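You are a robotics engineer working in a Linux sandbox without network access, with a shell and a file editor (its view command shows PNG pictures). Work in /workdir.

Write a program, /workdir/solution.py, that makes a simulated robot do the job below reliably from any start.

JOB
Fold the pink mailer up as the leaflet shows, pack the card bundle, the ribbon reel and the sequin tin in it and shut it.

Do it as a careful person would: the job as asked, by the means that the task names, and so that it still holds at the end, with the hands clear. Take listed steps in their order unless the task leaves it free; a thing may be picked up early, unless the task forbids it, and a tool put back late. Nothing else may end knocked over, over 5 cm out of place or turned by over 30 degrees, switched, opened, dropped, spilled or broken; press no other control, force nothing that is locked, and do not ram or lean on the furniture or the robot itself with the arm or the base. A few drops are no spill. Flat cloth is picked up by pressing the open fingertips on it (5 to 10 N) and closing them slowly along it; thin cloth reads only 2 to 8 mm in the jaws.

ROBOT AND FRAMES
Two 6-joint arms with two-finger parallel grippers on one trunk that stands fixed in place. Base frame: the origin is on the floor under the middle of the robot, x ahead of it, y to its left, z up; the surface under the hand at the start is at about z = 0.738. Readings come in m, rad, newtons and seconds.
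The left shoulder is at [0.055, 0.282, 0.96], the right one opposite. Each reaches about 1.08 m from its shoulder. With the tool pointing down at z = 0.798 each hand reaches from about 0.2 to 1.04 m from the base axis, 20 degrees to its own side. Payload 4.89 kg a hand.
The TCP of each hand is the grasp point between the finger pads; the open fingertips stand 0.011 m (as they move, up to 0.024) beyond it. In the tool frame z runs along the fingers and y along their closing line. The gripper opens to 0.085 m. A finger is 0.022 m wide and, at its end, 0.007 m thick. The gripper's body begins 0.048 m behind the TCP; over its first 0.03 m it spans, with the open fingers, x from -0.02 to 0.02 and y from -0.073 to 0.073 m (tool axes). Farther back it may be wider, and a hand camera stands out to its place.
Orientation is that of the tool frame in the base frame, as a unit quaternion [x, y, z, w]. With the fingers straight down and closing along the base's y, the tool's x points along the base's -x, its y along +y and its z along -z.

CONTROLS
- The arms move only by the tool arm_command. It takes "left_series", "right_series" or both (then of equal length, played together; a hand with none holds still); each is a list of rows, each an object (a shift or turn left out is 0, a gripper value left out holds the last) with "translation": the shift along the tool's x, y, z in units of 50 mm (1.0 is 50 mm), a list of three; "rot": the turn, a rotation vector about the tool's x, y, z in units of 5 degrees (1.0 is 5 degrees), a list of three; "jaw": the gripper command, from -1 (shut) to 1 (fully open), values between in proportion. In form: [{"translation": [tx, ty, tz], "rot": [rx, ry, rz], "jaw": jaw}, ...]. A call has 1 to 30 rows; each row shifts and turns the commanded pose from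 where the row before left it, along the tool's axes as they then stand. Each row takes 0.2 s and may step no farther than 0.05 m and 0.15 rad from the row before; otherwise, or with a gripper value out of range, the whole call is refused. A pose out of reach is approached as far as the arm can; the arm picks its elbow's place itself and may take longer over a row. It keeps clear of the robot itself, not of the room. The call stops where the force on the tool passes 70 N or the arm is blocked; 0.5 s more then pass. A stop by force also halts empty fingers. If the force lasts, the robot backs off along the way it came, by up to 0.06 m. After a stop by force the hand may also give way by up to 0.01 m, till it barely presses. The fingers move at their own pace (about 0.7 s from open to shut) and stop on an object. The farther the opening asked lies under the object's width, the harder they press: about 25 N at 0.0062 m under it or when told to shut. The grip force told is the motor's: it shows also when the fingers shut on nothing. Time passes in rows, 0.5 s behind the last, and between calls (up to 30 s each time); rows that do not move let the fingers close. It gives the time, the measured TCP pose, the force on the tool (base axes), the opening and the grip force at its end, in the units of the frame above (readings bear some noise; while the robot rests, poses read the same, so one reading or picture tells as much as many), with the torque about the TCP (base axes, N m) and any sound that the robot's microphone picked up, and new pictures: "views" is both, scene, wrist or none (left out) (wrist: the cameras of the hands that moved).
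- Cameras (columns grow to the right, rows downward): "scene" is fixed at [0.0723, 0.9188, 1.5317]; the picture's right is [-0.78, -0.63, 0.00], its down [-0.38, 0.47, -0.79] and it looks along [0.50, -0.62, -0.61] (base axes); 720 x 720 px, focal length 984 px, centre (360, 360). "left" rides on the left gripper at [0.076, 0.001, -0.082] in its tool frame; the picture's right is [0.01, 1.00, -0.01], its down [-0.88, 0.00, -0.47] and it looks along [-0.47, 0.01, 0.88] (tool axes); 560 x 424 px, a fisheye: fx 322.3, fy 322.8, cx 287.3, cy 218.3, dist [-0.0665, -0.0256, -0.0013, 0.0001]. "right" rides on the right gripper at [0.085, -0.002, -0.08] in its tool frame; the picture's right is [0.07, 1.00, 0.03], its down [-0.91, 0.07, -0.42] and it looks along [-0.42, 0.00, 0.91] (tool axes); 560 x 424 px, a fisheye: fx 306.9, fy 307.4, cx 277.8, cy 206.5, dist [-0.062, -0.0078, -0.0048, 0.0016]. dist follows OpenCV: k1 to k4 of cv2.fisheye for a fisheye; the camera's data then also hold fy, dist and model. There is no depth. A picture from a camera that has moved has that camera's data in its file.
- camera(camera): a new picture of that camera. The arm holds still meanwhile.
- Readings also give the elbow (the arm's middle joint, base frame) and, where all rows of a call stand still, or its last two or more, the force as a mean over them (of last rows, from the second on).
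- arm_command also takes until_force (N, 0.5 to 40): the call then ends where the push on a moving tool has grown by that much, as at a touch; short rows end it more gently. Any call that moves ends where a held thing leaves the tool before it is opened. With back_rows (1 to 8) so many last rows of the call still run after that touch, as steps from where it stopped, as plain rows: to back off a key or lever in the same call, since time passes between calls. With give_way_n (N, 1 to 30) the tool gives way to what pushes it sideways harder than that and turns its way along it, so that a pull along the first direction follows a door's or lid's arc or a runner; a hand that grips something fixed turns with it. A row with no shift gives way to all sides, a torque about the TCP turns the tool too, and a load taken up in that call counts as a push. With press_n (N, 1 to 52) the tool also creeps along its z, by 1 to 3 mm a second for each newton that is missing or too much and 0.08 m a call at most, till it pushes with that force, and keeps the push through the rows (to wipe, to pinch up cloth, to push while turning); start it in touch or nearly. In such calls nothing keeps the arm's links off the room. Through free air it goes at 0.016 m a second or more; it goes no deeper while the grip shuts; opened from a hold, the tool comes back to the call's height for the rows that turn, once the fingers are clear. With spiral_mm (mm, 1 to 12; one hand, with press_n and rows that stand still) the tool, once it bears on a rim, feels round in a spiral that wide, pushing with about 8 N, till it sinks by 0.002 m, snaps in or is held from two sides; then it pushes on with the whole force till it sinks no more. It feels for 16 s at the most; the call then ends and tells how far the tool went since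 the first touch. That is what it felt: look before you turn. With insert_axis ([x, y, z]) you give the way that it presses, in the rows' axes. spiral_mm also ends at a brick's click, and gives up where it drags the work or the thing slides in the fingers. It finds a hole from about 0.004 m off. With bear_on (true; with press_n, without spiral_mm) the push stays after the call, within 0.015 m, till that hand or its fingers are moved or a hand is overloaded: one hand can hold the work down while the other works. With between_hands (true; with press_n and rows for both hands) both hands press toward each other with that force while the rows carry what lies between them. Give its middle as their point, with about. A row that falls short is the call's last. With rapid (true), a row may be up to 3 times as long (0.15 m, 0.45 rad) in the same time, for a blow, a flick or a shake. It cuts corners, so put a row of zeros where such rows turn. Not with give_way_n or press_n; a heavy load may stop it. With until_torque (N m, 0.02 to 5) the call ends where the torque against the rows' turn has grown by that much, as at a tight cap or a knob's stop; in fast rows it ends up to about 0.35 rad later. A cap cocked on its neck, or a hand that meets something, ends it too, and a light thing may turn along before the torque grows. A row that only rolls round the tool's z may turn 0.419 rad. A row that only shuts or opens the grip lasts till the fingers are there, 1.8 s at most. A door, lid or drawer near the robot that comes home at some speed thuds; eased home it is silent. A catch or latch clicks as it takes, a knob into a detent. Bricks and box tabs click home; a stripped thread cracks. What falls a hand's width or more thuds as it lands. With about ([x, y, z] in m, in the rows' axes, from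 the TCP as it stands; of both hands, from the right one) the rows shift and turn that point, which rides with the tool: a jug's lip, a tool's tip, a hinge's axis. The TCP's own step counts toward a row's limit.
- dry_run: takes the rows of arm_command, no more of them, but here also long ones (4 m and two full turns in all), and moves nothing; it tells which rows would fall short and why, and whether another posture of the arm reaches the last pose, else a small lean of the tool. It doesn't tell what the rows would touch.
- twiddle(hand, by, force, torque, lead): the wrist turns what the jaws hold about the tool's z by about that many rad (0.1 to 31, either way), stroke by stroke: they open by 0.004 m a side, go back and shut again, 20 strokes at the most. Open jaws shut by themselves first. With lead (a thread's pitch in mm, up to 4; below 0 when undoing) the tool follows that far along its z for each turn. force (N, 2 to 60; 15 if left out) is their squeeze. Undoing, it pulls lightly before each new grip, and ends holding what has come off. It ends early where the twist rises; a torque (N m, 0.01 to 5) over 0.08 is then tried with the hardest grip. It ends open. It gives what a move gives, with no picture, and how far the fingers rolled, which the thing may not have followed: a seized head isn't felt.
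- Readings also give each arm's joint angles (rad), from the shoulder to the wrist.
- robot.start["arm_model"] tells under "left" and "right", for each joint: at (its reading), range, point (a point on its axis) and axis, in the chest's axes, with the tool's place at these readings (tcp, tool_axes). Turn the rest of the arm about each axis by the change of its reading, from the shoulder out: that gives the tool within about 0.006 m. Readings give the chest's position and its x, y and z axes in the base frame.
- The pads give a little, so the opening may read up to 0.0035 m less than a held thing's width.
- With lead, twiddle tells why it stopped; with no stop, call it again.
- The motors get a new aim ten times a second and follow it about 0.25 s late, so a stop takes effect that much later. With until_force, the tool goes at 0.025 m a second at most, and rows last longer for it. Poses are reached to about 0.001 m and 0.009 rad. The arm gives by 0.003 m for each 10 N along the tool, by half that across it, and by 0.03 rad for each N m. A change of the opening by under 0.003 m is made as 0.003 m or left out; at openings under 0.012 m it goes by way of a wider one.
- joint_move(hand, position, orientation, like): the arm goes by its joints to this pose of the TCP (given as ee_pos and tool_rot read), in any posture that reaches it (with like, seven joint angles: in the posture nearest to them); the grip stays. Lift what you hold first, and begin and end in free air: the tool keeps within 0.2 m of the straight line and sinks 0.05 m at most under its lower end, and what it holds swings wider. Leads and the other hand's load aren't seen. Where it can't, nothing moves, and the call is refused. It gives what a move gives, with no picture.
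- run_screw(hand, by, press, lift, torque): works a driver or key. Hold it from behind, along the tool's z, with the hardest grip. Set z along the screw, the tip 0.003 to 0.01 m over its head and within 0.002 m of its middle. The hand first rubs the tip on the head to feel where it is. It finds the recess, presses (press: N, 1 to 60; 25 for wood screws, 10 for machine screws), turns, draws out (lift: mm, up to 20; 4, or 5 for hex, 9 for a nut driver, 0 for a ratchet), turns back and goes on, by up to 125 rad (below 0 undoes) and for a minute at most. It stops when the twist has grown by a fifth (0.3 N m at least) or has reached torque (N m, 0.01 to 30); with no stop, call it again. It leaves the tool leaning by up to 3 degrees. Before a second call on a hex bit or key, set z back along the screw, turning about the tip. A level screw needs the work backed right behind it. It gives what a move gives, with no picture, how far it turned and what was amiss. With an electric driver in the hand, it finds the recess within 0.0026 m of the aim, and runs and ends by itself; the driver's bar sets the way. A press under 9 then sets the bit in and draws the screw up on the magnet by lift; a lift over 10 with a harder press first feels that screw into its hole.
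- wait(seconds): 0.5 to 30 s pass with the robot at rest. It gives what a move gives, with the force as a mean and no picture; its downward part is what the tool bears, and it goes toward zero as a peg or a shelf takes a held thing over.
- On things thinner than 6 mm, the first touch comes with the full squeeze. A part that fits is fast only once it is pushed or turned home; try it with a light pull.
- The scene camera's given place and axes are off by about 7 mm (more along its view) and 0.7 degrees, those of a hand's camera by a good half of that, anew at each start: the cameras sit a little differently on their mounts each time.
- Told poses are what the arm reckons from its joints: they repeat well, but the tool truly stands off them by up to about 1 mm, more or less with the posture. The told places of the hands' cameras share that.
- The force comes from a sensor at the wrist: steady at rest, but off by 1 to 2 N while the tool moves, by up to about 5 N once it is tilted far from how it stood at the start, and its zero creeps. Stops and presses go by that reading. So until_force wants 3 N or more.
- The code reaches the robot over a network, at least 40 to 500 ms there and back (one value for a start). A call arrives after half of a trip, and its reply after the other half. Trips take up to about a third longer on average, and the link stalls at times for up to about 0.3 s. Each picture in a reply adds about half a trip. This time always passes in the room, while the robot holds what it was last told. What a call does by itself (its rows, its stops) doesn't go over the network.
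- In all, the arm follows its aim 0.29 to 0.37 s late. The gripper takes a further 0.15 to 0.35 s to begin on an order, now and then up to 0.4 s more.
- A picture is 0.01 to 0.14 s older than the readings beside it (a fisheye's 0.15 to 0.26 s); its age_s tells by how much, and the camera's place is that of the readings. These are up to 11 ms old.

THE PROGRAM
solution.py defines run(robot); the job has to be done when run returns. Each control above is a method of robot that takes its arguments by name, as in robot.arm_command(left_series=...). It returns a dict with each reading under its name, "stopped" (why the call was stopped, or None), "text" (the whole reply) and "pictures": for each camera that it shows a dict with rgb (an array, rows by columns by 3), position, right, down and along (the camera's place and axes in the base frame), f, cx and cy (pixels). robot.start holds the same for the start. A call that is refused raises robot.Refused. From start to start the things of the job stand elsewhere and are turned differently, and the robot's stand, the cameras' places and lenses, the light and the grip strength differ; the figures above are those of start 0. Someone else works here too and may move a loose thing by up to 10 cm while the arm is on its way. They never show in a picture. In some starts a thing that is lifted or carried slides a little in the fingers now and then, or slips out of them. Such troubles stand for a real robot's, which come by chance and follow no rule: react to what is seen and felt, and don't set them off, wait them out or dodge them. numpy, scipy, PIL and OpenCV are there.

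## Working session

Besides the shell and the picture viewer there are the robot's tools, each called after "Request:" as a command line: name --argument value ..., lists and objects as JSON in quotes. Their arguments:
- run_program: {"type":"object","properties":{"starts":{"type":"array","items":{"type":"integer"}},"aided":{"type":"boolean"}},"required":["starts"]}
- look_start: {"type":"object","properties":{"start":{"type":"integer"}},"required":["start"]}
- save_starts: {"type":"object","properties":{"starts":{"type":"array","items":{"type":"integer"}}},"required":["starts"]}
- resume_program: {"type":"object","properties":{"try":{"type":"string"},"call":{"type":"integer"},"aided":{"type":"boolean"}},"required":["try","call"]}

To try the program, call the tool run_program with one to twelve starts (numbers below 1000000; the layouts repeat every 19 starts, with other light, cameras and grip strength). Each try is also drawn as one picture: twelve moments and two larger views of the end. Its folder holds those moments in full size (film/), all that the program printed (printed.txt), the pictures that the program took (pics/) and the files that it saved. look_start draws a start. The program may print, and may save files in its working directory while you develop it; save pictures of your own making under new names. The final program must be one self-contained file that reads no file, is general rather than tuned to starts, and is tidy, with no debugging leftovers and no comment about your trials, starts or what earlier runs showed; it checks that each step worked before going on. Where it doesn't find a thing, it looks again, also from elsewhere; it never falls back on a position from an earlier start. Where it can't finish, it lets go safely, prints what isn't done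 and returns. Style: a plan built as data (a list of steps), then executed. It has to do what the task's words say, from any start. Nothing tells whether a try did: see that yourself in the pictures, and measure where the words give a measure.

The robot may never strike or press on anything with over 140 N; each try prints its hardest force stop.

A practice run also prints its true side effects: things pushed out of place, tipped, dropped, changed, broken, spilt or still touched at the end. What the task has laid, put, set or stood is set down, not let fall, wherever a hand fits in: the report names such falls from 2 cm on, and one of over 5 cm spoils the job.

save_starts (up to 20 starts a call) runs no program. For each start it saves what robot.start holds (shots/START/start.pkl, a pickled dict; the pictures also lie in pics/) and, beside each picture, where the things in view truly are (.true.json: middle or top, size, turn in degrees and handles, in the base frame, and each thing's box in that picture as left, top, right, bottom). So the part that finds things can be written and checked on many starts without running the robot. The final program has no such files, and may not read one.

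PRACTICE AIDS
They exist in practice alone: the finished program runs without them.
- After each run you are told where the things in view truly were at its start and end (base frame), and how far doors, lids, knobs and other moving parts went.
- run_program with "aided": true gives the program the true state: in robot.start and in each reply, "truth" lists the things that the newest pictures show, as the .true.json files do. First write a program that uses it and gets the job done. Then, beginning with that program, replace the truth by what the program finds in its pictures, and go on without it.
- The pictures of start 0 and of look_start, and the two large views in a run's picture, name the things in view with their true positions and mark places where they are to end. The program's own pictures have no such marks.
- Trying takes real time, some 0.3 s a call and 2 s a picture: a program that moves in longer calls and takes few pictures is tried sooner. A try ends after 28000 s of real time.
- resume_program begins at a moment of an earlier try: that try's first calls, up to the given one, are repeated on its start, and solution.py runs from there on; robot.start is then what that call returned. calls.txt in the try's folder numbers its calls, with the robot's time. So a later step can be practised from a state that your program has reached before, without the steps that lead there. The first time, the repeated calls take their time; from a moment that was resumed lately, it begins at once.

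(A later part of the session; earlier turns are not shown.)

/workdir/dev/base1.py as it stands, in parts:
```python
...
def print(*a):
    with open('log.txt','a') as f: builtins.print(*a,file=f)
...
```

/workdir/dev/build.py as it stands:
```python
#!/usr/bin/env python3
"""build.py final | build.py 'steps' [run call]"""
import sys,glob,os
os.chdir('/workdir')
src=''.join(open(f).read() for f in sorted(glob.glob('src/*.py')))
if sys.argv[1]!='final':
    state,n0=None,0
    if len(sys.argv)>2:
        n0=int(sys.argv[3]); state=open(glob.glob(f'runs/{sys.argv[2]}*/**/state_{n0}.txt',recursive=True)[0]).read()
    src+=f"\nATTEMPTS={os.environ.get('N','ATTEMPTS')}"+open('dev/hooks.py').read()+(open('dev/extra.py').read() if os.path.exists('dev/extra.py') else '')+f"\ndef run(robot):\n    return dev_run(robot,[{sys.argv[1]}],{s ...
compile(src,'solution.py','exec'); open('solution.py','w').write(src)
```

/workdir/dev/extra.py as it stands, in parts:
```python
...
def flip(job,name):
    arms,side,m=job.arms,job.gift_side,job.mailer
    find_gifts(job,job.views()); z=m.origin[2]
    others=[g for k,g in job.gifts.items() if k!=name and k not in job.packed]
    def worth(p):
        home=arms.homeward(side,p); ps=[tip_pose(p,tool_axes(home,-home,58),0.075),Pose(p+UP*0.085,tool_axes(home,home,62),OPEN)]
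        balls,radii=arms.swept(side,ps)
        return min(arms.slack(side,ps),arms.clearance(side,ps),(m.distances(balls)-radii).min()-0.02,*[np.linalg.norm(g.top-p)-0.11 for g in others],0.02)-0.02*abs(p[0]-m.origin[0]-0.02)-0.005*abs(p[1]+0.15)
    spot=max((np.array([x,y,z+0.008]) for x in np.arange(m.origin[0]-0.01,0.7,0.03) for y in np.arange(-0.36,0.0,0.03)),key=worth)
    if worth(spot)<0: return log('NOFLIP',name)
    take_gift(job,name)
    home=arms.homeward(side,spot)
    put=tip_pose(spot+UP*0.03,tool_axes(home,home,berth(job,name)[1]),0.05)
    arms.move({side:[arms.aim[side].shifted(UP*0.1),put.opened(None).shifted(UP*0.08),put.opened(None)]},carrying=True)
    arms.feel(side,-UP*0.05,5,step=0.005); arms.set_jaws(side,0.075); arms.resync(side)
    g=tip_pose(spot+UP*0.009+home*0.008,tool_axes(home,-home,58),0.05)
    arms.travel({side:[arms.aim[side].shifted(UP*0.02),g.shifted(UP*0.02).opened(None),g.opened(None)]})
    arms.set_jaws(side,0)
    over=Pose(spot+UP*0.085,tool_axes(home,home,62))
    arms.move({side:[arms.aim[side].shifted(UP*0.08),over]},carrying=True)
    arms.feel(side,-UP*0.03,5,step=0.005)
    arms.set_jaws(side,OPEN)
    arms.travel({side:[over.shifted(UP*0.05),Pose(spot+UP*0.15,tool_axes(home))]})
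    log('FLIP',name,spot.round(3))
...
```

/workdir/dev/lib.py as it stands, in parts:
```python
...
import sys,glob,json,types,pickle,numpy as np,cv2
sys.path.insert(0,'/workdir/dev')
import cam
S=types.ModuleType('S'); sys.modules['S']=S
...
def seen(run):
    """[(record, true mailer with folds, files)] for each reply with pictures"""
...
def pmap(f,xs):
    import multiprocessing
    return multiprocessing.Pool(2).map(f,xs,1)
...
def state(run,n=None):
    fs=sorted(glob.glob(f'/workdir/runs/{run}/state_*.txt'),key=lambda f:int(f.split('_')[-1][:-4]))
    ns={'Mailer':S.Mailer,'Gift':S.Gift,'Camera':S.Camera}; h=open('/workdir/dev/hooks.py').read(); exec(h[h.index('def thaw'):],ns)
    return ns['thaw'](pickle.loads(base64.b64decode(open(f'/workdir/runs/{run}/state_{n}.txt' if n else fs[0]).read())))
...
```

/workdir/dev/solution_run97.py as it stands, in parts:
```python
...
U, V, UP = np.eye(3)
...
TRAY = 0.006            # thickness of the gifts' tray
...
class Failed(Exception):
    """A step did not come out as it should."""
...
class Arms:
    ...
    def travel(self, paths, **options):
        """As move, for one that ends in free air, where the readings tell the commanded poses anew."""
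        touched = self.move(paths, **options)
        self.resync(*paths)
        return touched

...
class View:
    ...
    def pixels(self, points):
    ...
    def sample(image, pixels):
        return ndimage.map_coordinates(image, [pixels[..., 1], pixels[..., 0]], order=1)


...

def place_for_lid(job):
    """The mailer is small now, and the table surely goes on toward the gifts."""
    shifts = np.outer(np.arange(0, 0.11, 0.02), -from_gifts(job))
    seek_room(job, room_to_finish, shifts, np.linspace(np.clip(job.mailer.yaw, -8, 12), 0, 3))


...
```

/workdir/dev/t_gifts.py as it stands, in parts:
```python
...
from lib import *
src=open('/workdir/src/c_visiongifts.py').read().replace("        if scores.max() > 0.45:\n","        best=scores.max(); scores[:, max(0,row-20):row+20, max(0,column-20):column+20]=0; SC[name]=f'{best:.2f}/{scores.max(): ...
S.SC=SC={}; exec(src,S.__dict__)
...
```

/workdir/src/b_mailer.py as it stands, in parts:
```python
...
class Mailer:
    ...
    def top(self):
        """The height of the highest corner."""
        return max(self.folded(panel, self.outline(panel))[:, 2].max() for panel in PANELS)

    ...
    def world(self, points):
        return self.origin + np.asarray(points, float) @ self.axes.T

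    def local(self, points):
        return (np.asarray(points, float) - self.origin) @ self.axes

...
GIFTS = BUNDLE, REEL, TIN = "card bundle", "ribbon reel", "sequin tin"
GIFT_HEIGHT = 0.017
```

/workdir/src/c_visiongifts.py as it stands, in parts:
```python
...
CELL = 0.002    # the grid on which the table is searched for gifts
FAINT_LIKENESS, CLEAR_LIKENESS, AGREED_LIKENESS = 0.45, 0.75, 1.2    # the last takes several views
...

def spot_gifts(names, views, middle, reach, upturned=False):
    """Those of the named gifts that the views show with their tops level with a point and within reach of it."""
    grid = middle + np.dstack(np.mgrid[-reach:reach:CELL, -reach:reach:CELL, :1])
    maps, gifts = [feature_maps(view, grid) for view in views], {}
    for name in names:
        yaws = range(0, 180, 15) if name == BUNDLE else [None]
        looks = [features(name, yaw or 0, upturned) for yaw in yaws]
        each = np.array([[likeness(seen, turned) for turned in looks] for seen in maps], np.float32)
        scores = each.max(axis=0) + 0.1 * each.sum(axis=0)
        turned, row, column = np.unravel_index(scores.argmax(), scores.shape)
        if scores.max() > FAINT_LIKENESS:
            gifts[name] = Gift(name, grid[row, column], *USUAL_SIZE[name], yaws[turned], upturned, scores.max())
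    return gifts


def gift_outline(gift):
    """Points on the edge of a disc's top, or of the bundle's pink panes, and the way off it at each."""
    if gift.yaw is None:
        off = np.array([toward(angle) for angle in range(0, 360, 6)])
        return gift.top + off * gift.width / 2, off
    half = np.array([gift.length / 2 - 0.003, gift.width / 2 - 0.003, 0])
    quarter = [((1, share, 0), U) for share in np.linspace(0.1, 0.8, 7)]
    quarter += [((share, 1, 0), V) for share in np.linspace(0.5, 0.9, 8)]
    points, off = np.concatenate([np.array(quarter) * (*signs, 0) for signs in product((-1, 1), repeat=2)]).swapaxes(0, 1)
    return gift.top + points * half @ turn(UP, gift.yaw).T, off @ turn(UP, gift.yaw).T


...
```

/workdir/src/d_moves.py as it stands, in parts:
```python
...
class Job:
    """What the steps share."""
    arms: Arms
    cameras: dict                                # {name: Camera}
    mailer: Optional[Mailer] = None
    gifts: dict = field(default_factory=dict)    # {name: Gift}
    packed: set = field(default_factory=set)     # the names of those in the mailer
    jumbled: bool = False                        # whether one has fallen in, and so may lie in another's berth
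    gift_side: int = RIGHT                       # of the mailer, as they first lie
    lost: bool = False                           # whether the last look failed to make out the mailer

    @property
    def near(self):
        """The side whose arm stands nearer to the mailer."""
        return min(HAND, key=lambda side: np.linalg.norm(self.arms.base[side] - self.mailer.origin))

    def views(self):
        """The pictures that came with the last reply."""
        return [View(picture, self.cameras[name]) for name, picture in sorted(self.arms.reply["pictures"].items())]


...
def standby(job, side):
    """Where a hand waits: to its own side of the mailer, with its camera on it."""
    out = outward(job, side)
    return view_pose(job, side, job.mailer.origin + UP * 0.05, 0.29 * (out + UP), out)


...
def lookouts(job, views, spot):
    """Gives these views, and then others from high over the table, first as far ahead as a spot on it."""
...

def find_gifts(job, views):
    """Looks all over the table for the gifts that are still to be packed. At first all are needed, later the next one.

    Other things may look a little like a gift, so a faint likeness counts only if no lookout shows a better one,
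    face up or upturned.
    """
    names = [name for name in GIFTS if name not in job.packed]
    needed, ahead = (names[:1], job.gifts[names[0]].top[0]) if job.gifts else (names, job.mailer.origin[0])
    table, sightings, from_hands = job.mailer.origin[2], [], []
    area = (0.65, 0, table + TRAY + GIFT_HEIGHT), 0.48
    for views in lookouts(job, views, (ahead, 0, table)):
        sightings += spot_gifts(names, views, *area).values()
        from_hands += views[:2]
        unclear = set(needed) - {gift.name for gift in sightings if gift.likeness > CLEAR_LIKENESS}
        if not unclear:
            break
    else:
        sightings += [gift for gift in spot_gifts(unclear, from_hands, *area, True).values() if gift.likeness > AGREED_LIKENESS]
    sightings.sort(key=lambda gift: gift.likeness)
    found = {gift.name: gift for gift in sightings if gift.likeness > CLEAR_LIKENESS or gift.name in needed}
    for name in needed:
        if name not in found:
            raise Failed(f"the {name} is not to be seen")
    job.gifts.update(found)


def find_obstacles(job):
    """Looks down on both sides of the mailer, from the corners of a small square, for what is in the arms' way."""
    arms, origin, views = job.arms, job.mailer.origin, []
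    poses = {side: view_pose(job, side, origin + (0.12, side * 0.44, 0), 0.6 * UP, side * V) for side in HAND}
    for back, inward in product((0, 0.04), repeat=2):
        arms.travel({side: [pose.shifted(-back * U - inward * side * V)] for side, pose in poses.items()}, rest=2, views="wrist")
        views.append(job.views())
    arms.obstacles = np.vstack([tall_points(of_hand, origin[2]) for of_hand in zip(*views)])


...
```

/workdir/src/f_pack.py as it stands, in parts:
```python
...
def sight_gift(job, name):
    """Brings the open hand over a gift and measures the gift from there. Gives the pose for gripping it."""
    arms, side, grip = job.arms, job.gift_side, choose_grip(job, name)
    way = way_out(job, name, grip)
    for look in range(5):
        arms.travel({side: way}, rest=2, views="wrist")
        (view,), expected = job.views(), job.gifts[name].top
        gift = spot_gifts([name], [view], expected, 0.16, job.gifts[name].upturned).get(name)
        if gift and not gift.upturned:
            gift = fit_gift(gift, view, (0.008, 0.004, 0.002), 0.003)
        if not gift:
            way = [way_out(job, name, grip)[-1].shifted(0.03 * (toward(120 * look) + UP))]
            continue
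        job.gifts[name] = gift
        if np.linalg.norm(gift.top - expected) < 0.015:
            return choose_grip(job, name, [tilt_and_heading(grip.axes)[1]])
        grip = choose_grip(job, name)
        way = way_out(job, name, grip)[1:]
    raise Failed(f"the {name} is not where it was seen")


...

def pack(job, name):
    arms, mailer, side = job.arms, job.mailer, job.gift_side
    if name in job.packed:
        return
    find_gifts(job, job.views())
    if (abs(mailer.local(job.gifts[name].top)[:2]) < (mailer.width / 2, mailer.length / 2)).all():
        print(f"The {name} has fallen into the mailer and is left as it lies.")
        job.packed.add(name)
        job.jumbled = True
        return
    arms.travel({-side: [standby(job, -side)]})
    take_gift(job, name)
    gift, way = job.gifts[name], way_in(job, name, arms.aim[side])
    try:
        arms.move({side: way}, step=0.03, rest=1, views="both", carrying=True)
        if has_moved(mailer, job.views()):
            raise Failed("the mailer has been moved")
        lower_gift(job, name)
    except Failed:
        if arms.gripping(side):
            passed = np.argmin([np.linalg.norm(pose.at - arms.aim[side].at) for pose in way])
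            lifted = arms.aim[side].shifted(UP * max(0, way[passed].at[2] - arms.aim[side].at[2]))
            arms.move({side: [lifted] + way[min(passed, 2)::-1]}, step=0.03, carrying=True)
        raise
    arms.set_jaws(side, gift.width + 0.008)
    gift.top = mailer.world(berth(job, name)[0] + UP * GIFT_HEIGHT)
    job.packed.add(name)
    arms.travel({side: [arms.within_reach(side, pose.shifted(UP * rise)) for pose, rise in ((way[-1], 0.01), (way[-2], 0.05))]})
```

```bash
cd /workdir
python3 - <<'E'
p='src/c_visiongifts.py'; s=open(p).read()
old=s[s.index('def spot_gifts'):s.index('    maps, gifts = [feature_maps')]
new='''def spot_gifts(names, views, mailer, middle, reach, upturned=False):
    """Those of the named gifts that the views show outside the mailer, with their tops level with a point and near it."""
    grid = middle + np.dstack(np.mgrid[-reach:reach:CELL, -reach:reach:CELL, :1])
    outside = (abs(mailer.local(grid)[..., :2]) > (mailer.width / 2, mailer.length / 2)).any(axis=2)
'''
s=s.replace(old,new).replace("scores = each.max(axis=0) + 0.1 * each.sum(axis=0)","scores = (each.max(axis=0) + 0.1 * each.sum(axis=0)) * outside")
s=s.replace('def gift_outline','''def contents(mailer, views):
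    """The colours just over the mailer's floor, for each of the hands' views."""
    grid = mailer.world(np.dstack(np.mgrid[-0.05:0.05:CELL, -0.1:0.1:CELL, :1]) + UP * GIFT_HEIGHT)
    return np.array([[view.sample(image, view.pixels(grid)) for image in (view.red, view.blue)] for view in views[:2]])


def changed_area(before, after):
    """How much of the mailer's floor has changed colour, thin fringes aside, in the view that shows the most."""
    changed = np.linalg.norm(after - before, axis=1) > 0.12
    return max(ndimage.binary_opening(cells, np.ones((4, 4))).sum() for cells in changed) * CELL ** 2


def gift_outline''',1)
open(p,'w').write(s)
p='src/d_moves.py'; s=open(p).read()
a=s.index('def find_gifts'); b=s.index('def find_obstacles')
s=s[:a]+'''def find_gifts(job, views, needed, least=FAINT_LIKENESS):
    """Looks all over the table for the gifts that are still to be packed. Gives whether the needed ones were found.

    Other things may look a little like a gift, so a faint likeness counts only if no lookout shows a better one,
    face up or upturned.
    """
    names = [name for name in GIFTS if name not in job.packed]
    ahead = job.gifts[needed[0]].top[0] if needed[0] in job.gifts else job.mailer.origin[0]
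    table, sightings, from_hands = job.mailer.origin[2], [], []
    area = job.mailer, (0.65, 0, table + TRAY + GIFT_HEIGHT), 0.48
    for views in lookouts(job, views, (ahead, 0, table)):
        sightings += spot_gifts(names, views, *area).values()
        from_hands += views[:2]
        unclear = set(needed) - {gift.name for gift in sightings if gift.likeness > CLEAR_LIKENESS}
        if not unclear:
            break
    else:
        sightings += [gift for gift in spot_gifts(unclear, from_hands, *area, True).values() if gift.likeness > AGREED_LIKENESS]
    sightings.sort(key=lambda gift: gift.likeness)
    found = {gift.name: gift for gift in sightings if gift.likeness > (least if gift.name in needed else CLEAR_LIKENESS)}
    job.gifts.update(found)
    return all(name in found for name in needed)


'''+s[b:]
s=s.replace("    find_gifts(job, views)\n","    if not find_gifts(job, views, GIFTS):\n        raise Failed(\"not all the gifts are to be seen\")\n")
s=s.replace("    jumbled: bool","    before: dict = field(default_factory=dict)   # {name: the mailer's contents before that gift was taken}\n    jumbled: bool")
open(p,'w').write(s)
p='src/f_pack.py'; s=open(p).read()
s=s.replace("spot_gifts([name], [view], expected, 0.16,","spot_gifts([name], [view], job.mailer, expected, 0.16,")
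old=s[s.index('def pack(job'):s.index("    arms.travel({-side: [standby(job, -side)]})")]
s=s.replace(old,'''def fetch_gift(job, name):
    """Takes a gift off the table and sets it into the mailer, or else carries it back."""
    arms, mailer, side = job.arms, job.mailer, job.gift_side
''')
s=s.rstrip('\n')+'''


def pack(job, name):
    """Packs a gift. One that is gone from the table while something new shows in the mailer has fallen in."""
    if name in job.packed:
        return
    now = contents(job.mailer, job.views())
    added = changed_area(job.before.setdefault(name, now), now) > 0.0005
    if find_gifts(job, job.views(), [name], CLEAR_LIKENESS if added else FAINT_LIKENESS):
        fetch_gift(job, name)
    elif added:
        print(f"The {name} has fallen into the mailer and is left as it lies.")
        job.gifts[name].top = job.mailer.world(UP * GIFT_HEIGHT)
        job.packed.add(name)
        job.jumbled = True
    else:
        raise Failed(f"the {name} is not to be seen")
'''
open(p,'w').write(s)
E
grep -n "GIFTS =" src/*.py; grep -n "def local" -A3 src/b_mailer.py; cat > /tmp/t.py <<'E'
import sys; sys.path.insert(0,'/workdir/dev')
from lib import *
def one(run):
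    R=seen(run); cams=state(run)['cameras']; out=[]; last=None
    for r,m,fs in R:
        if not os.path.exists(f"/workdir/runs/{run}/state_{r['n']}.txt") or len(fs)<3: continue
        if not r['step'].startswith(('pack','mishap','place_for_lid')): continue
        c=S.contents(state(run,r['n'])['mailer'],views(fs,cams)[0])
        if last is not None: out.append(f"{r['step'][:1]}{r['step'].split()[1][0].upper()}:{S.changed_area(last,c)*1e6:.0f}")
        last=c
    return run,' '.join(out)
for x in pmap(one,[f'100_start{n}' for n in (250,251,252,255,256)]+[f'092_start{n}' for n in (237,246,247,248,249,253,254)]): print(*x)
E
python3 /tmp/t.py
```

```text
src/b_mailer.py:179:GIFTS = BUNDLE, REEL, TIN = "card bundle", "ribbon reel", "sequin tin"
135:    def local(self, points):
136-        return (np.asarray(points, float) - self.origin) @ self.axes
137-
138-    def distances(self, points):
100_start250 mB:0 pB:6468 mR:2840 pR:0 mT:0 pT:3412
100_start251 mB:5728 pB:0 pB:0 pB:0 pB:0 pB:0 pB:0
100_start252 mB:6428 pB:0 pB:0 pB:0 pB:0 pB:0 pB:0
100_start255 mB:0 pB:5208 mR:0 pR:2504 mT:0 pT:0
100_start256 mB:4472 pB:0 pB:0 pB:1804 pB:1460 pB:0 pB:0
092_start237 pB:2648 pR:2684 pT:2456
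092_start246 pB:6572 pR:3128 pT:2128
092_start247 pB:2856 pR:1600 pT:2164
092_start248 pB:2824 pR:2020 pT:2312
092_start249 pB:2964 pR:2664 pT:2344
092_start253 pB:3632 pR:2120 pT:2284
092_start254 pB:3312 pR:2040 pT:2000
```

```bash
cd /workdir && sed -i 's/find_gifts(job,job.views())/job.before.setdefault(name,contents(job.mailer,job.views())); find_gifts(job,job.views(),[name])/' dev/extra.py && python3 dev/build.py '*P(14)' 100_start255 215 && grep "== mishap" runs/100_start256/log.txt | cut -c1-50
```

```text
== mishap card bundle t=561 call=158 F=89 B=89 lid
```

Request:
resume_program --try "100_start255" --call 215 --aided true

```text
start 255: the program ran to its end; ended at 997 s after 58 calls; force stops 0; side effects: none; picture: runs/101_start255/film.png
truly, at the start (base frame, m): pink mailer middle [0.469, 0.07, 0.74], turned -79.0 degrees; card bundle middle [0.516, -0.324, 0.753], turned -117.0 degrees; pink mailer inside top [0.473, 0.071, 0.742], turned -79.0 degrees; ribbon reel middle [0.424, -0.329, 0.754], turned 4.0 degrees; sequin tin middle [0.338, -0.295, 0.754], turned -88.0 degrees; succulent middle [0.654, -0.473, 0.787], turned 73.0 degrees; pink mailer back wall middle [0.562, 0.087, 0.74], turned to -0.0 degrees (shut 90.0, open 0.0); mug middle [0.806, -0.366, 0.788], turned -77.0 degrees; pink mailer lid middle [0.653, 0.105, 0.74], turned to -0.0 degrees (shut 90.0, open 0.0); pink mailer left back ear middle [0.538, 0.205, 0.74], turned to 0.0 degrees (shut 90.0, open 0.0); pink mailer right back ear middle [0.583, -0.031, 0.74], turned to 0.0 degrees (shut 90.0, open 0.0); pink mailer left lid wing middle [0.632, 0.216, 0.74], turned to 0.0 degrees (shut 90.0, open 0.0); pink mailer right lid wing middle [0.674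, -0.007, 0.74], turned to 0.0 degrees (shut 90.0, open 0.0); pink mailer left outer wall middle [0.444, 0.201, 0.74], turned to -0.0 degrees (shut 90.0, open 0.0); pink mailer right outer wall middle [0.494, -0.061, 0.74], turned to -0.0 degrees (shut 90.0, open 0.0); pink mailer front wall middle [0.377, 0.052, 0.74], turned to 0.0 degrees (shut 90.0, open 0.0)
truly, at the end (base frame, m): pink mailer right wall top middle [0.534, -0.017, 0.813], turned to 93.4 degrees (shut 90.0, open 0.0); pink mailer left wall top middle [0.491, 0.166, 0.813], turned to 93.1 degrees (shut 90.0, open 0.0); pink mailer right lid wing middle [0.533, -0.006, 0.784], turned to 97.2 degrees (shut 90.0, open 0.0); pink mailer right outer wall middle [0.535, -0.021, 0.777], turned to 89.6 degrees (shut 90.0, open 0.0); pink mailer right inner wall middle [0.533, -0.014, 0.777], turned to 86.1 degrees (shut 90.0, open 0.0); pink mailer left lid wing middle [0.495, 0.155, 0.784], turned to 97.4 degrees (shut 90.0, open 0.0); pink mailer left outer wall middle [0.491, 0.169, 0.777], turned to 89.6 degrees (shut 90.0, open 0.0); pink mailer left inner wall middle [0.492, 0.162, 0.777], turned to 86.3 degrees (shut 90.0, open 0.0); pink mailer lid middle [0.513, 0.074, 0.811], turned to 91.3 degrees (shut 90.0, open 0.0); pink mailer front wall middle [0.456, 0.061, 0.776], turned to 89.3 degrees (shut 90.0, open 0.0); pink mailer back wall middle [0.569, 0.087, 0.777], turned to 91.0 degrees (shut 90.0, open 0.0); gift board middle [0.449, -0.323, 0.742], turned -95.0 degrees; mug middle [0.806, -0.366, 0.788], turned -77.0 degrees
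truly, parts that move: pink mailer back wall turns from 90 (shut) to 0 (open) degrees: -0 at the start, -0 to 135.3 on the way, 91 at the end; pink mailer lid turns from 90 (shut) to 0 (open) degrees: -0 at the start, -7 to 91.3 on the way, 91.3 at the end; pink mailer left back ear turns from 90 (shut) to 0 (open) degrees: 0 at the start, -1.4 to 153.2 on the way, 89.5 at the end; pink mailer right back ear turns from 90 (shut) to 0 (open) degrees: 0 at the start, -1.4 to 156.7 on the way, 89.5 at the end; pink mailer left lid wing turns from 90 (shut) to 0 (open) degrees: 0 at the start, -0.3 to 165.2 on the way, 97.4 at the end; pink mailer right lid wing turns from 90 (shut) to 0 (open) degrees: 0 at the start, -0.5 to 164.8 on the way, 97.2 at the end; pink mailer left outer wall turns from 90 (shut) to 0 (open) degrees: -0 at the start, -0 to 93.5 on the way, 89.6 at the end; pink mailer right outer wall turns from 90 (shut) to 0 (open) degrees: -0 at the start, -0 to 93.6 on the way, 89.6 at the end
```

```bash
cd /workdir && python3 dev/build.py '(spill,BUNDLE),*P(12,14),(spill,TIN),*P(14)' 100_start252 149
```

```text
(no output)
```

Request:
resume_program --try "100_start252" --call 149 --aided true

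```text
start 252: the program ran to its end; ended at 834 s after 82 calls; force stops 0; side effects: none; picture: runs/102_start252/film.png
truly, at the start (base frame, m): pink mailer middle [0.68, 0.247, 0.749], turned -62.0 degrees; card bundle middle [0.692, -0.067, 0.762], turned -132.0 degrees; pink mailer inside top [0.684, 0.249, 0.75], turned -62.0 degrees; ribbon reel middle [0.711, -0.169, 0.761], turned -129.0 degrees; sequin tin middle [0.747, -0.246, 0.762], turned 8.0 degrees; pink mailer front wall middle [0.594, 0.201, 0.749], turned to 0.0 degrees (shut 90.0, open 0.0); pink mailer left front ear middle [0.537, 0.311, 0.749], turned to -0.0 degrees (shut 90.0, open 0.0); pink mailer left outer wall middle [0.616, 0.368, 0.749], turned to -0.0 degrees (shut 90.0, open 0.0); pink mailer back wall middle [0.766, 0.292, 0.749], turned to -0.0 degrees (shut 90.0, open 0.0); pink mailer right front ear middle [0.653, 0.092, 0.749], turned to -0.0 degrees (shut 90.0, open 0.0); pink mailer left wall top middle [0.597, 0.403, 0.749], turned to 0.0 degrees (shut 90.0, open 0.0); pink mailer right outer wall middle [0.744, 0.126, 0.749], turned to -0.0 degrees (shut 90.0, open 0.0); pink mailer left back ear middle [0.707, 0.401, 0.749], turned to 0.0 degrees (shut 90.0, open 0.0); pink mailer left inner wall middle [0.578, 0.438, 0.749], turned to 0.0 degrees (shut 90.0, open 0.0); pink mailer right back ear middle [0.823, 0.182, 0.749], turned to 0.0 degrees (shut 90.0, open 0.0); pink mailer right wall top middle [0.763, 0.09, 0.749], turned to 0.0 degrees (shut 90.0, open 0.0)
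truly, at the end (base frame, m): pink mailer right wall top middle [0.697, 0.177, 0.822], turned to 92.8 degrees (shut 90.0, open 0.0); pink mailer left wall top middle [0.639, 0.362, 0.822], turned to 93.7 degrees (shut 90.0, open 0.0); pink mailer right lid wing middle [0.694, 0.188, 0.792], turned to 96.9 degrees (shut 90.0, open 0.0); pink mailer right outer wall middle [0.698, 0.174, 0.786], turned to 89.6 degrees (shut 90.0, open 0.0); pink mailer right inner wall middle [0.696, 0.18, 0.786], turned to 86.6 degrees (shut 90.0, open 0.0); pink mailer left lid wing middle [0.643, 0.352, 0.792], turned to 96.1 degrees (shut 90.0, open 0.0); pink mailer left outer wall middle [0.638, 0.365, 0.786], turned to 89.7 degrees (shut 90.0, open 0.0); pink mailer left inner wall middle [0.64, 0.358, 0.786], turned to 85.8 degrees (shut 90.0, open 0.0); pink mailer lid middle [0.668, 0.269, 0.82], turned to 91.2 degrees (shut 90.0, open 0.0); pink mailer front wall middle [0.61, 0.251, 0.785], turned to 89.3 degrees (shut 90.0, open 0.0); pink mailer back wall middle [0.725, 0.287, 0.786], turned to 91.0 degrees (shut 90.0, open 0.0); gift board middle [0.715, -0.138, 0.75], turned 12.0 degrees
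truly, parts that move: pink mailer front wall turns from 90 (shut) to 0 (open) degrees: 0 at the start, 0 to 117.8 on the way, 89.3 at the end; pink mailer left front ear turns from 90 (shut) to 0 (open) degrees: -0 at the start, -0 to 147.5 on the way, 89.5 at the end; pink mailer left outer wall turns from 90 (shut) to 0 (open) degrees: -0 at the start, -0 to 92.6 on the way, 89.7 at the end; pink mailer back wall turns from 90 (shut) to 0 (open) degrees: -0 at the start, -0 to 135.2 on the way, 91 at the end; pink mailer right front ear turns from 90 (shut) to 0 (open) degrees: -0 at the start, -0 to 155.1 on the way, 89.5 at the end; pink mailer left wall top turns from 90 (shut) to 0 (open) degrees: 0 at the start, 0 to 99.6 on the way, 93.7 at the end; pink mailer right outer wall turns from 90 (shut) to 0 (open) degrees: -0 at the start, -0 to 93.3 on the way, 89.6 at the end; pink mailer left back ear turns from 90 (shut) to 0 (open) degrees: 0 at the start, -1.2 to 152 on the way, 89.5 at the end
The card bundle has fallen into the mailer and is left as it lies.
The sequin tin has fallen into the mailer and is left as it lies.
```

```bash
cd /workdir
[ -f dev/extra.py ] && mv dev/extra.py dev/extra_mishap.py; python3 dev/build.py final && rm -rf dev/src_run103 && cp -r src dev/src_run103 && cp solution.py dev/solution_run103.py && md5sum solution.py && wc -l solution.py && awk 'length>130' solution.py | wc -l; python3 -m pyflakes solution.py 2>&1 | head; grep -nE "open\(|truth|pickle|log\(" solution.py | grep -v np.log; grep -n "def fetch_gift" -A42 solution.py; grep -E "SPILL|== end" runs/102_start252/log.txt runs/101_start255/log.txt | sed 's/ F=.*|/ /' | cut -c1-200
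```

```text
e477864ac4ffee5b972f30d8823f8866  solution.py
1872 solution.py
0
python3.13: No module named pyflakes
1557:def fetch_gift(job, name):
1558-    """Takes a gift off the table and sets it into the mailer, or else carries it back."""
1559-    arms, mailer, side = job.arms, job.mailer, job.gift_side
1560-    arms.travel({-side: [standby(job, -side)]})
1561-    take_gift(job, name)
1562-    gift, way = job.gifts[name], way_in(job, name, arms.aim[side])
1563-    try:
1564-        arms.move({side: way}, step=0.03, rest=1, views="both", carrying=True)
1565-        if has_moved(mailer, job.views()):
1566-            raise Failed("the mailer has been moved")
1567-        lower_gift(job, name)
1568-    except Failed:
1569-        if arms.gripping(side):
1570-            passed = np.argmin([np.linalg.norm(pose.at - arms.aim[side].at) for pose in way])
1571-            lifted = arms.aim[side].shifted(UP * max(0, way[passed].at[2] - arms.aim[side].at[2]))
1572-            arms.move({side: [lifted] + way[min(passed, 2)::-1]}, step=0.03, carrying=True)
1573-        raise
1574-    arms.set_jaws(side, gift.width + 0.008)
1575-    gift.top = mailer.world(berth(job, name)[0] + UP * GIFT_HEIGHT)
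1576-    job.packed.add(name)
1577-    arms.travel({side: [arms.within_reach(side, pose.shifted(UP * rise)) for pose, rise in ((way[-1], 0.01), (way[-2], 0.05))]})
1578-
1579-
1580-def pack(job, name):
1581-    """Packs a gift. One that is gone from the table while something new shows in the mailer has fallen in."""
1582-    if name in job.packed:
1583-        return
1584-    now = contents(job.mailer, job.views())
1585-    added = changed_area(job.before.setdefault(name, now), now) > 0.0005
1586-    if find_gifts(job, job.views(), [name], CLEAR_LIKENESS if added else FAINT_LIKENESS):
1587-        fetch_gift(job, name)
1588-    elif added:
1589-        print(f"The {name} has fallen into the mailer and is left as it lies.")
1590-        job.gifts[name].top = job.mailer.world(UP * GIFT_HEIGHT)
1591-        job.packed.add(name)
1592-        job.jumbled = True
1593-    else:
1594-        raise Failed(f"the {name} is not to be seen")
1595-
1596-
1597-# ----------------------------------------------------------------- the lid
1598-
1599-def tuck_grips(job, side, angles):
runs/102_start252/log.txt:SPILL card bundle [-12. -37. 128.] card[-7, -46, 11]t0
runs/102_start252/log.txt:SPILL sequin tin [-21.  -2. 128.] card[-8, -46, 11]t0 ribb[22, 45, 10]t0 sequ[-18, 5, 11]t0
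runs/102_start252/log.txt:== end DONE t=834 real=597 call=231 box(1,0,1) y-0 t0 card[-7, -45, 11]t0 ribb[23, 46, 10]t0 sequ[-17, 6, 11]t0
runs/101_start255/log.txt:== end DONE t=996 real=438 call=273 box(-1,1,1) y-0 t0 card[11, -35, 11]t180 ribb[29, 43, 12]t180 sequ[-18, 35, 12]t180
```

Request:
run_program --starts '[269,270,271,272,273,274,275,276,277,278,279,280]'

```text
start 269: the program ran to its end; ended at 850 s after 221 calls; force stops 0; side effects: none; picture: runs/103_start269/film.png
truly, at the start (base frame, m): pink mailer middle [0.538, 0.065, 0.736], turned -60.0 degrees; card bundle middle [0.646, -0.23, 0.748], turned -26.0 degrees; pink mailer inside top [0.542, 0.067, 0.737], turned -60.0 degrees; ribbon reel middle [0.536, -0.227, 0.75], turned 12.0 degrees; sequin tin middle [0.477, -0.177, 0.749], turned -37.0 degrees; pink mailer left back ear middle [0.562, 0.212, 0.736], turned to 0.0 degrees (shut 90.0, open 0.0); pink mailer back wall middle [0.621, 0.112, 0.736], turned to -0.0 degrees (shut 90.0, open 0.0); pink mailer left lid wing middle [0.651, 0.249, 0.736], turned to 0.0 degrees (shut 90.0, open 0.0); pink mailer left outer wall middle [0.477, 0.173, 0.736], turned to 0.0 degrees (shut 90.0, open 0.0); pink mailer left wall top middle [0.459, 0.204, 0.736], turned to 0.0 degrees (shut 90.0, open 0.0); pink mailer lid middle [0.702, 0.158, 0.736], turned to 0.0 degrees (shut 90.0, open 0.0); pink mailer left inner wall middle [0.442, 0.235, 0.736], turned to 0.0 degrees (shut 90.0, open 0.0); pink mailer left front ear middle [0.399, 0.12, 0.736], turned to -0.0 degrees (shut 90.0, open 0.0); pink mailer tuck flap middle [0.781, 0.202, 0.736], turned to -0.0 degrees (shut 90.0, open 0.0); pink mailer right back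 ear middle [0.677, 0.01, 0.736], turned to 0.0 degrees (shut 90.0, open 0.0); pink mailer front wall middle [0.456, 0.018, 0.736], turned to 0.0 degrees (shut 90.0, open 0.0)
truly, at the end (base frame, m): pink mailer right wall top middle [0.639, 0.036, 0.801], turned to 92.0 degrees (shut 90.0, open 0.0); pink mailer left wall top middle [0.597, 0.208, 0.801], turned to 93.0 degrees (shut 90.0, open 0.0); pink mailer right lid wing middle [0.638, 0.047, 0.775], turned to 96.4 degrees (shut 90.0, open 0.0); pink mailer right outer wall middle [0.64, 0.033, 0.769], turned to 89.6 degrees (shut 90.0, open 0.0); pink mailer right inner wall middle [0.638, 0.039, 0.769], turned to 87.4 degrees (shut 90.0, open 0.0); pink mailer left lid wing middle [0.6, 0.198, 0.775], turned to 95.7 degrees (shut 90.0, open 0.0); pink mailer left outer wall middle [0.596, 0.211, 0.769], turned to 89.6 degrees (shut 90.0, open 0.0); pink mailer left inner wall middle [0.598, 0.204, 0.768], turned to 86.4 degrees (shut 90.0, open 0.0); pink mailer lid middle [0.618, 0.122, 0.799], turned to 91.1 degrees (shut 90.0, open 0.0); pink mailer front wall middle [0.557, 0.107, 0.768], turned to 89.3 degrees (shut 90.0, open 0.0); pink mailer back wall middle [0.678, 0.137, 0.768], turned to 91.1 degrees (shut 90.0, open 0.0); gift board middle [0.568, -0.213, 0.737], turned -118.0 degrees
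truly, parts that move: pink mailer left back ear turns from 90 (shut) to 0 (open) degrees: 0 at the start, -0.9 to 155.6 on the way, 89.6 at the end; pink mailer back wall turns from 90 (shut) to 0 (open) degrees: -0 at the start, -0 to 134.9 on the way, 91.1 at the end; pink mailer left lid wing turns from 90 (shut) to 0 (open) degrees: 0 at the start, -0.8 to 161.9 on the way, 95.7 at the end; pink mailer left outer wall turns from 90 (shut) to 0 (open) degrees: 0 at the start, 0 to 93.9 on the way, 89.6 at the end; pink mailer left wall top turns from 90 (shut) to 0 (open) degrees: 0 at the start, 0 to 99.4 on the way, 93 at the end; pink mailer lid turns from 90 (shut) to 0 (open) degrees: 0 at the start, -7 to 91.1 on the way, 91.1 at the end; pink mailer left inner wall turns from 90 (shut) to 0 (open) degrees: 0 at the start, 0 to 105.4 on the way, 86.4 at the end; pink mailer left front ear turns from 90 (shut) to 0 (open) degrees: -0 at the start, -0 to 151.3 on the way, 89.5 at the end
The mailer is folded, packed and shut.

start 270: the program ran to its end; ended at 856 s after 238 calls; force stops 1, the hardest at 70 N; side effects: none; picture: runs/103_start270/film.png
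truly, at the start (base frame, m): pink mailer middle [0.427, 0.22, 0.737], turned -91.0 degrees; card bundle middle [0.549, -0.02, 0.749], turned -155.0 degrees; pink mailer inside top [0.431, 0.22, 0.739], turned -91.0 degrees; ribbon reel middle [0.465, -0.154, 0.75], turned 173.0 degrees; sequin tin middle [0.479, -0.085, 0.75], turned 118.0 degrees; pink mailer back wall middle [0.518, 0.22, 0.737], turned to -0.0 degrees (shut 90.0, open 0.0); pink mailer left back ear middle [0.518, 0.334, 0.737], turned to 0.0 degrees (shut 90.0, open 0.0); pink mailer left lid wing middle [0.609, 0.322, 0.737], turned to 0.0 degrees (shut 90.0, open 0.0); succulent middle [0.661, -0.274, 0.79], turned -88.0 degrees; pink mailer lid middle [0.608, 0.219, 0.737], turned to -0.0 degrees (shut 90.0, open 0.0); gift board middle [0.506, -0.085, 0.738], turned -34.0 degrees; pink mailer left outer wall middle [0.428, 0.343, 0.737], turned to -0.0 degrees (shut 90.0, open 0.0); pink mailer tuck flap middle [0.695, 0.218, 0.737], turned to -0.0 degrees (shut 90.0, open 0.0); pink mailer left wall top middle [0.428, 0.378, 0.737], turned to 0.0 degrees (shut 90.0, open 0.0); pink mailer right lid wing middle [0.607, 0.116, 0.737], turned to 0.0 degrees (shut 90.0, open 0.0); pink mailer right back ear middle [0.516, 0.105, 0.737], turned to 0.0 degrees (shut 90.0, open 0.0)
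truly, at the end (base frame, m): pink mailer right wall top middle [0.601, 0.208, 0.8], turned to 89.3 degrees (shut 90.0, open 0.0); pink mailer left wall top middle [0.591, 0.384, 0.8], turned to 93.6 degrees (shut 90.0, open 0.0); pink mailer right lid wing middle [0.602, 0.219, 0.775], turned to 95.6 degrees (shut 90.0, open 0.0); pink mailer right outer wall middle [0.601, 0.205, 0.769], turned to 89.6 degrees (shut 90.0, open 0.0); pink mailer right inner wall middle [0.601, 0.212, 0.769], turned to 90.1 degrees (shut 90.0, open 0.0); pink mailer left lid wing middle [0.593, 0.373, 0.775], turned to 97.1 degrees (shut 90.0, open 0.0); pink mailer left outer wall middle [0.59, 0.388, 0.769], turned to 89.6 degrees (shut 90.0, open 0.0); pink mailer left inner wall middle [0.591, 0.38, 0.769], turned to 85.7 degrees (shut 90.0, open 0.0); pink mailer lid middle [0.596, 0.296, 0.798], turned to 91.3 degrees (shut 90.0, open 0.0); pink mailer front wall middle [0.536, 0.293, 0.769], turned to 89.4 degrees (shut 90.0, open 0.0); pink mailer back wall middle [0.655, 0.3, 0.769], turned to 91.0 degrees (shut 90.0, open 0.0); gift board middle [0.506, -0.085, 0.738], turned -34.0 degrees; leaflet middle [0.872, 0.336, 0.868], turned -78.0 degrees; purple t-shirt middle [0.592, 0.784, 0.768], its own corners (two of the hem, then the upper outer ends) [[0.668, 0.804, 0.737], [0.599, 0.782, 0.737], [0.524, 0.871, 0.737], [0.66, 0.72, 0.737]], the middle of its top edge [0.505, 0.79, 0.741], 20% lying open
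truly, parts that move: pink mailer back wall turns from 90 (shut) to 0 (open) degrees: -0 at the start, -0 to 134.2 on the way, 91 at the end; pink mailer left back ear turns from 90 (shut) to 0 (open) degrees: 0 at the start, -0.1 to 155.7 on the way, 89.5 at the end; pink mailer left lid wing turns from 90 (shut) to 0 (open) degrees: 0 at the start, -0.8 to 164.5 on the way, 97.1 at the end; pink mailer lid turns from 90 (shut) to 0 (open) degrees: -0 at the start, -8.5 to 91.3 on the way, 91.3 at the end; pink mailer left outer wall turns from 90 (shut) to 0 (open) degrees: -0 at the start, -0 to 93.7 on the way, 89.6 at the end; pink mailer tuck flap turns from 90 (shut) to 0 (open) degrees: -0 at the start, -0.3 to 113.3 on the way, 88.3 at the end; pink mailer left wall top turns from 90 (shut) to 0 (open) degrees: 0 at the start, 0 to 99.5 on the way, 93.6 at the end; pink mailer right lid wing turns from 90 (shut) to 0 (open) degrees: 0 at the start, -0.6 to 162.1 on the way, 95.6 at the end
Could not raise the front wall: stopped in row 8 (left hand): the force on the tool passed its limit at 70 N (the readings are from after the stop); the commanded pose is now the measured one
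The mailer is folded, packed and shut.

start 271: the program ran to its end; ended at 864 s after 251 calls; force stops 0; side effects: none; picture: runs/103_start271/film.png
truly, at the start (base frame, m): pink mailer middle [0.68, 0.247, 0.749], turned -62.0 degrees; card bundle middle [0.692, -0.067, 0.762], turned -132.0 degrees; pink mailer inside top [0.684, 0.249, 0.75], turned -62.0 degrees; ribbon reel middle [0.711, -0.169, 0.761], turned -129.0 degrees; sequin tin middle [0.747, -0.246, 0.762], turned 8.0 degrees; pink mailer back wall middle [0.766, 0.292, 0.749], turned to -0.0 degrees (shut 90.0, open 0.0); pink mailer left back ear middle [0.707, 0.401, 0.749], turned to 0.0 degrees (shut 90.0, open 0.0); pink mailer left outer wall middle [0.616, 0.368, 0.749], turned to -0.0 degrees (shut 90.0, open 0.0); pink mailer front wall middle [0.594, 0.201, 0.749], turned to 0.0 degrees (shut 90.0, open 0.0); pink mailer right back ear middle [0.823, 0.182, 0.749], turned to 0.0 degrees (shut 90.0, open 0.0); pink mailer lid middle [0.85, 0.337, 0.749], turned to -0.0 degrees (shut 90.0, open 0.0); pink mailer right outer wall middle [0.744, 0.126, 0.749], turned to -0.0 degrees (shut 90.0, open 0.0); pink mailer left wall top middle [0.597, 0.403, 0.749], turned to 0.0 degrees (shut 90.0, open 0.0); pink mailer left front ear middle [0.537, 0.311, 0.749], turned to -0.0 degrees (shut 90.0, open 0.0); pink mailer left lid wing middle [0.796, 0.44, 0.749], turned to 0.0 degrees (shut 90.0, open 0.0); pink mailer right front ear middle [0.653, 0.092, 0.749], turned to -0.0 degrees (shut 90.0, open 0.0)
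truly, at the end (base frame, m): pink mailer right wall top middle [0.717, 0.181, 0.822], turned to 91.9 degrees (shut 90.0, open 0.0); pink mailer left wall top middle [0.665, 0.368, 0.822], turned to 93.1 degrees (shut 90.0, open 0.0); pink mailer right lid wing middle [0.716, 0.192, 0.792], turned to 95.6 degrees (shut 90.0, open 0.0); pink mailer right outer wall middle [0.718, 0.178, 0.786], turned to 89.6 degrees (shut 90.0, open 0.0); pink mailer right inner wall middle [0.716, 0.185, 0.786], turned to 87.5 degrees (shut 90.0, open 0.0); pink mailer left lid wing middle [0.67, 0.357, 0.792], turned to 97.6 degrees (shut 90.0, open 0.0); pink mailer left outer wall middle [0.664, 0.371, 0.786], turned to 89.6 degrees (shut 90.0, open 0.0); pink mailer left inner wall middle [0.666, 0.364, 0.786], turned to 86.4 degrees (shut 90.0, open 0.0); pink mailer lid middle [0.692, 0.274, 0.82], turned to 91.2 degrees (shut 90.0, open 0.0); pink mailer front wall middle [0.633, 0.258, 0.785], turned to 89.3 degrees (shut 90.0, open 0.0); pink mailer back wall middle [0.749, 0.29, 0.786], turned to 91.0 degrees (shut 90.0, open 0.0); gift board middle [0.715, -0.138, 0.75], turned 12.0 degrees
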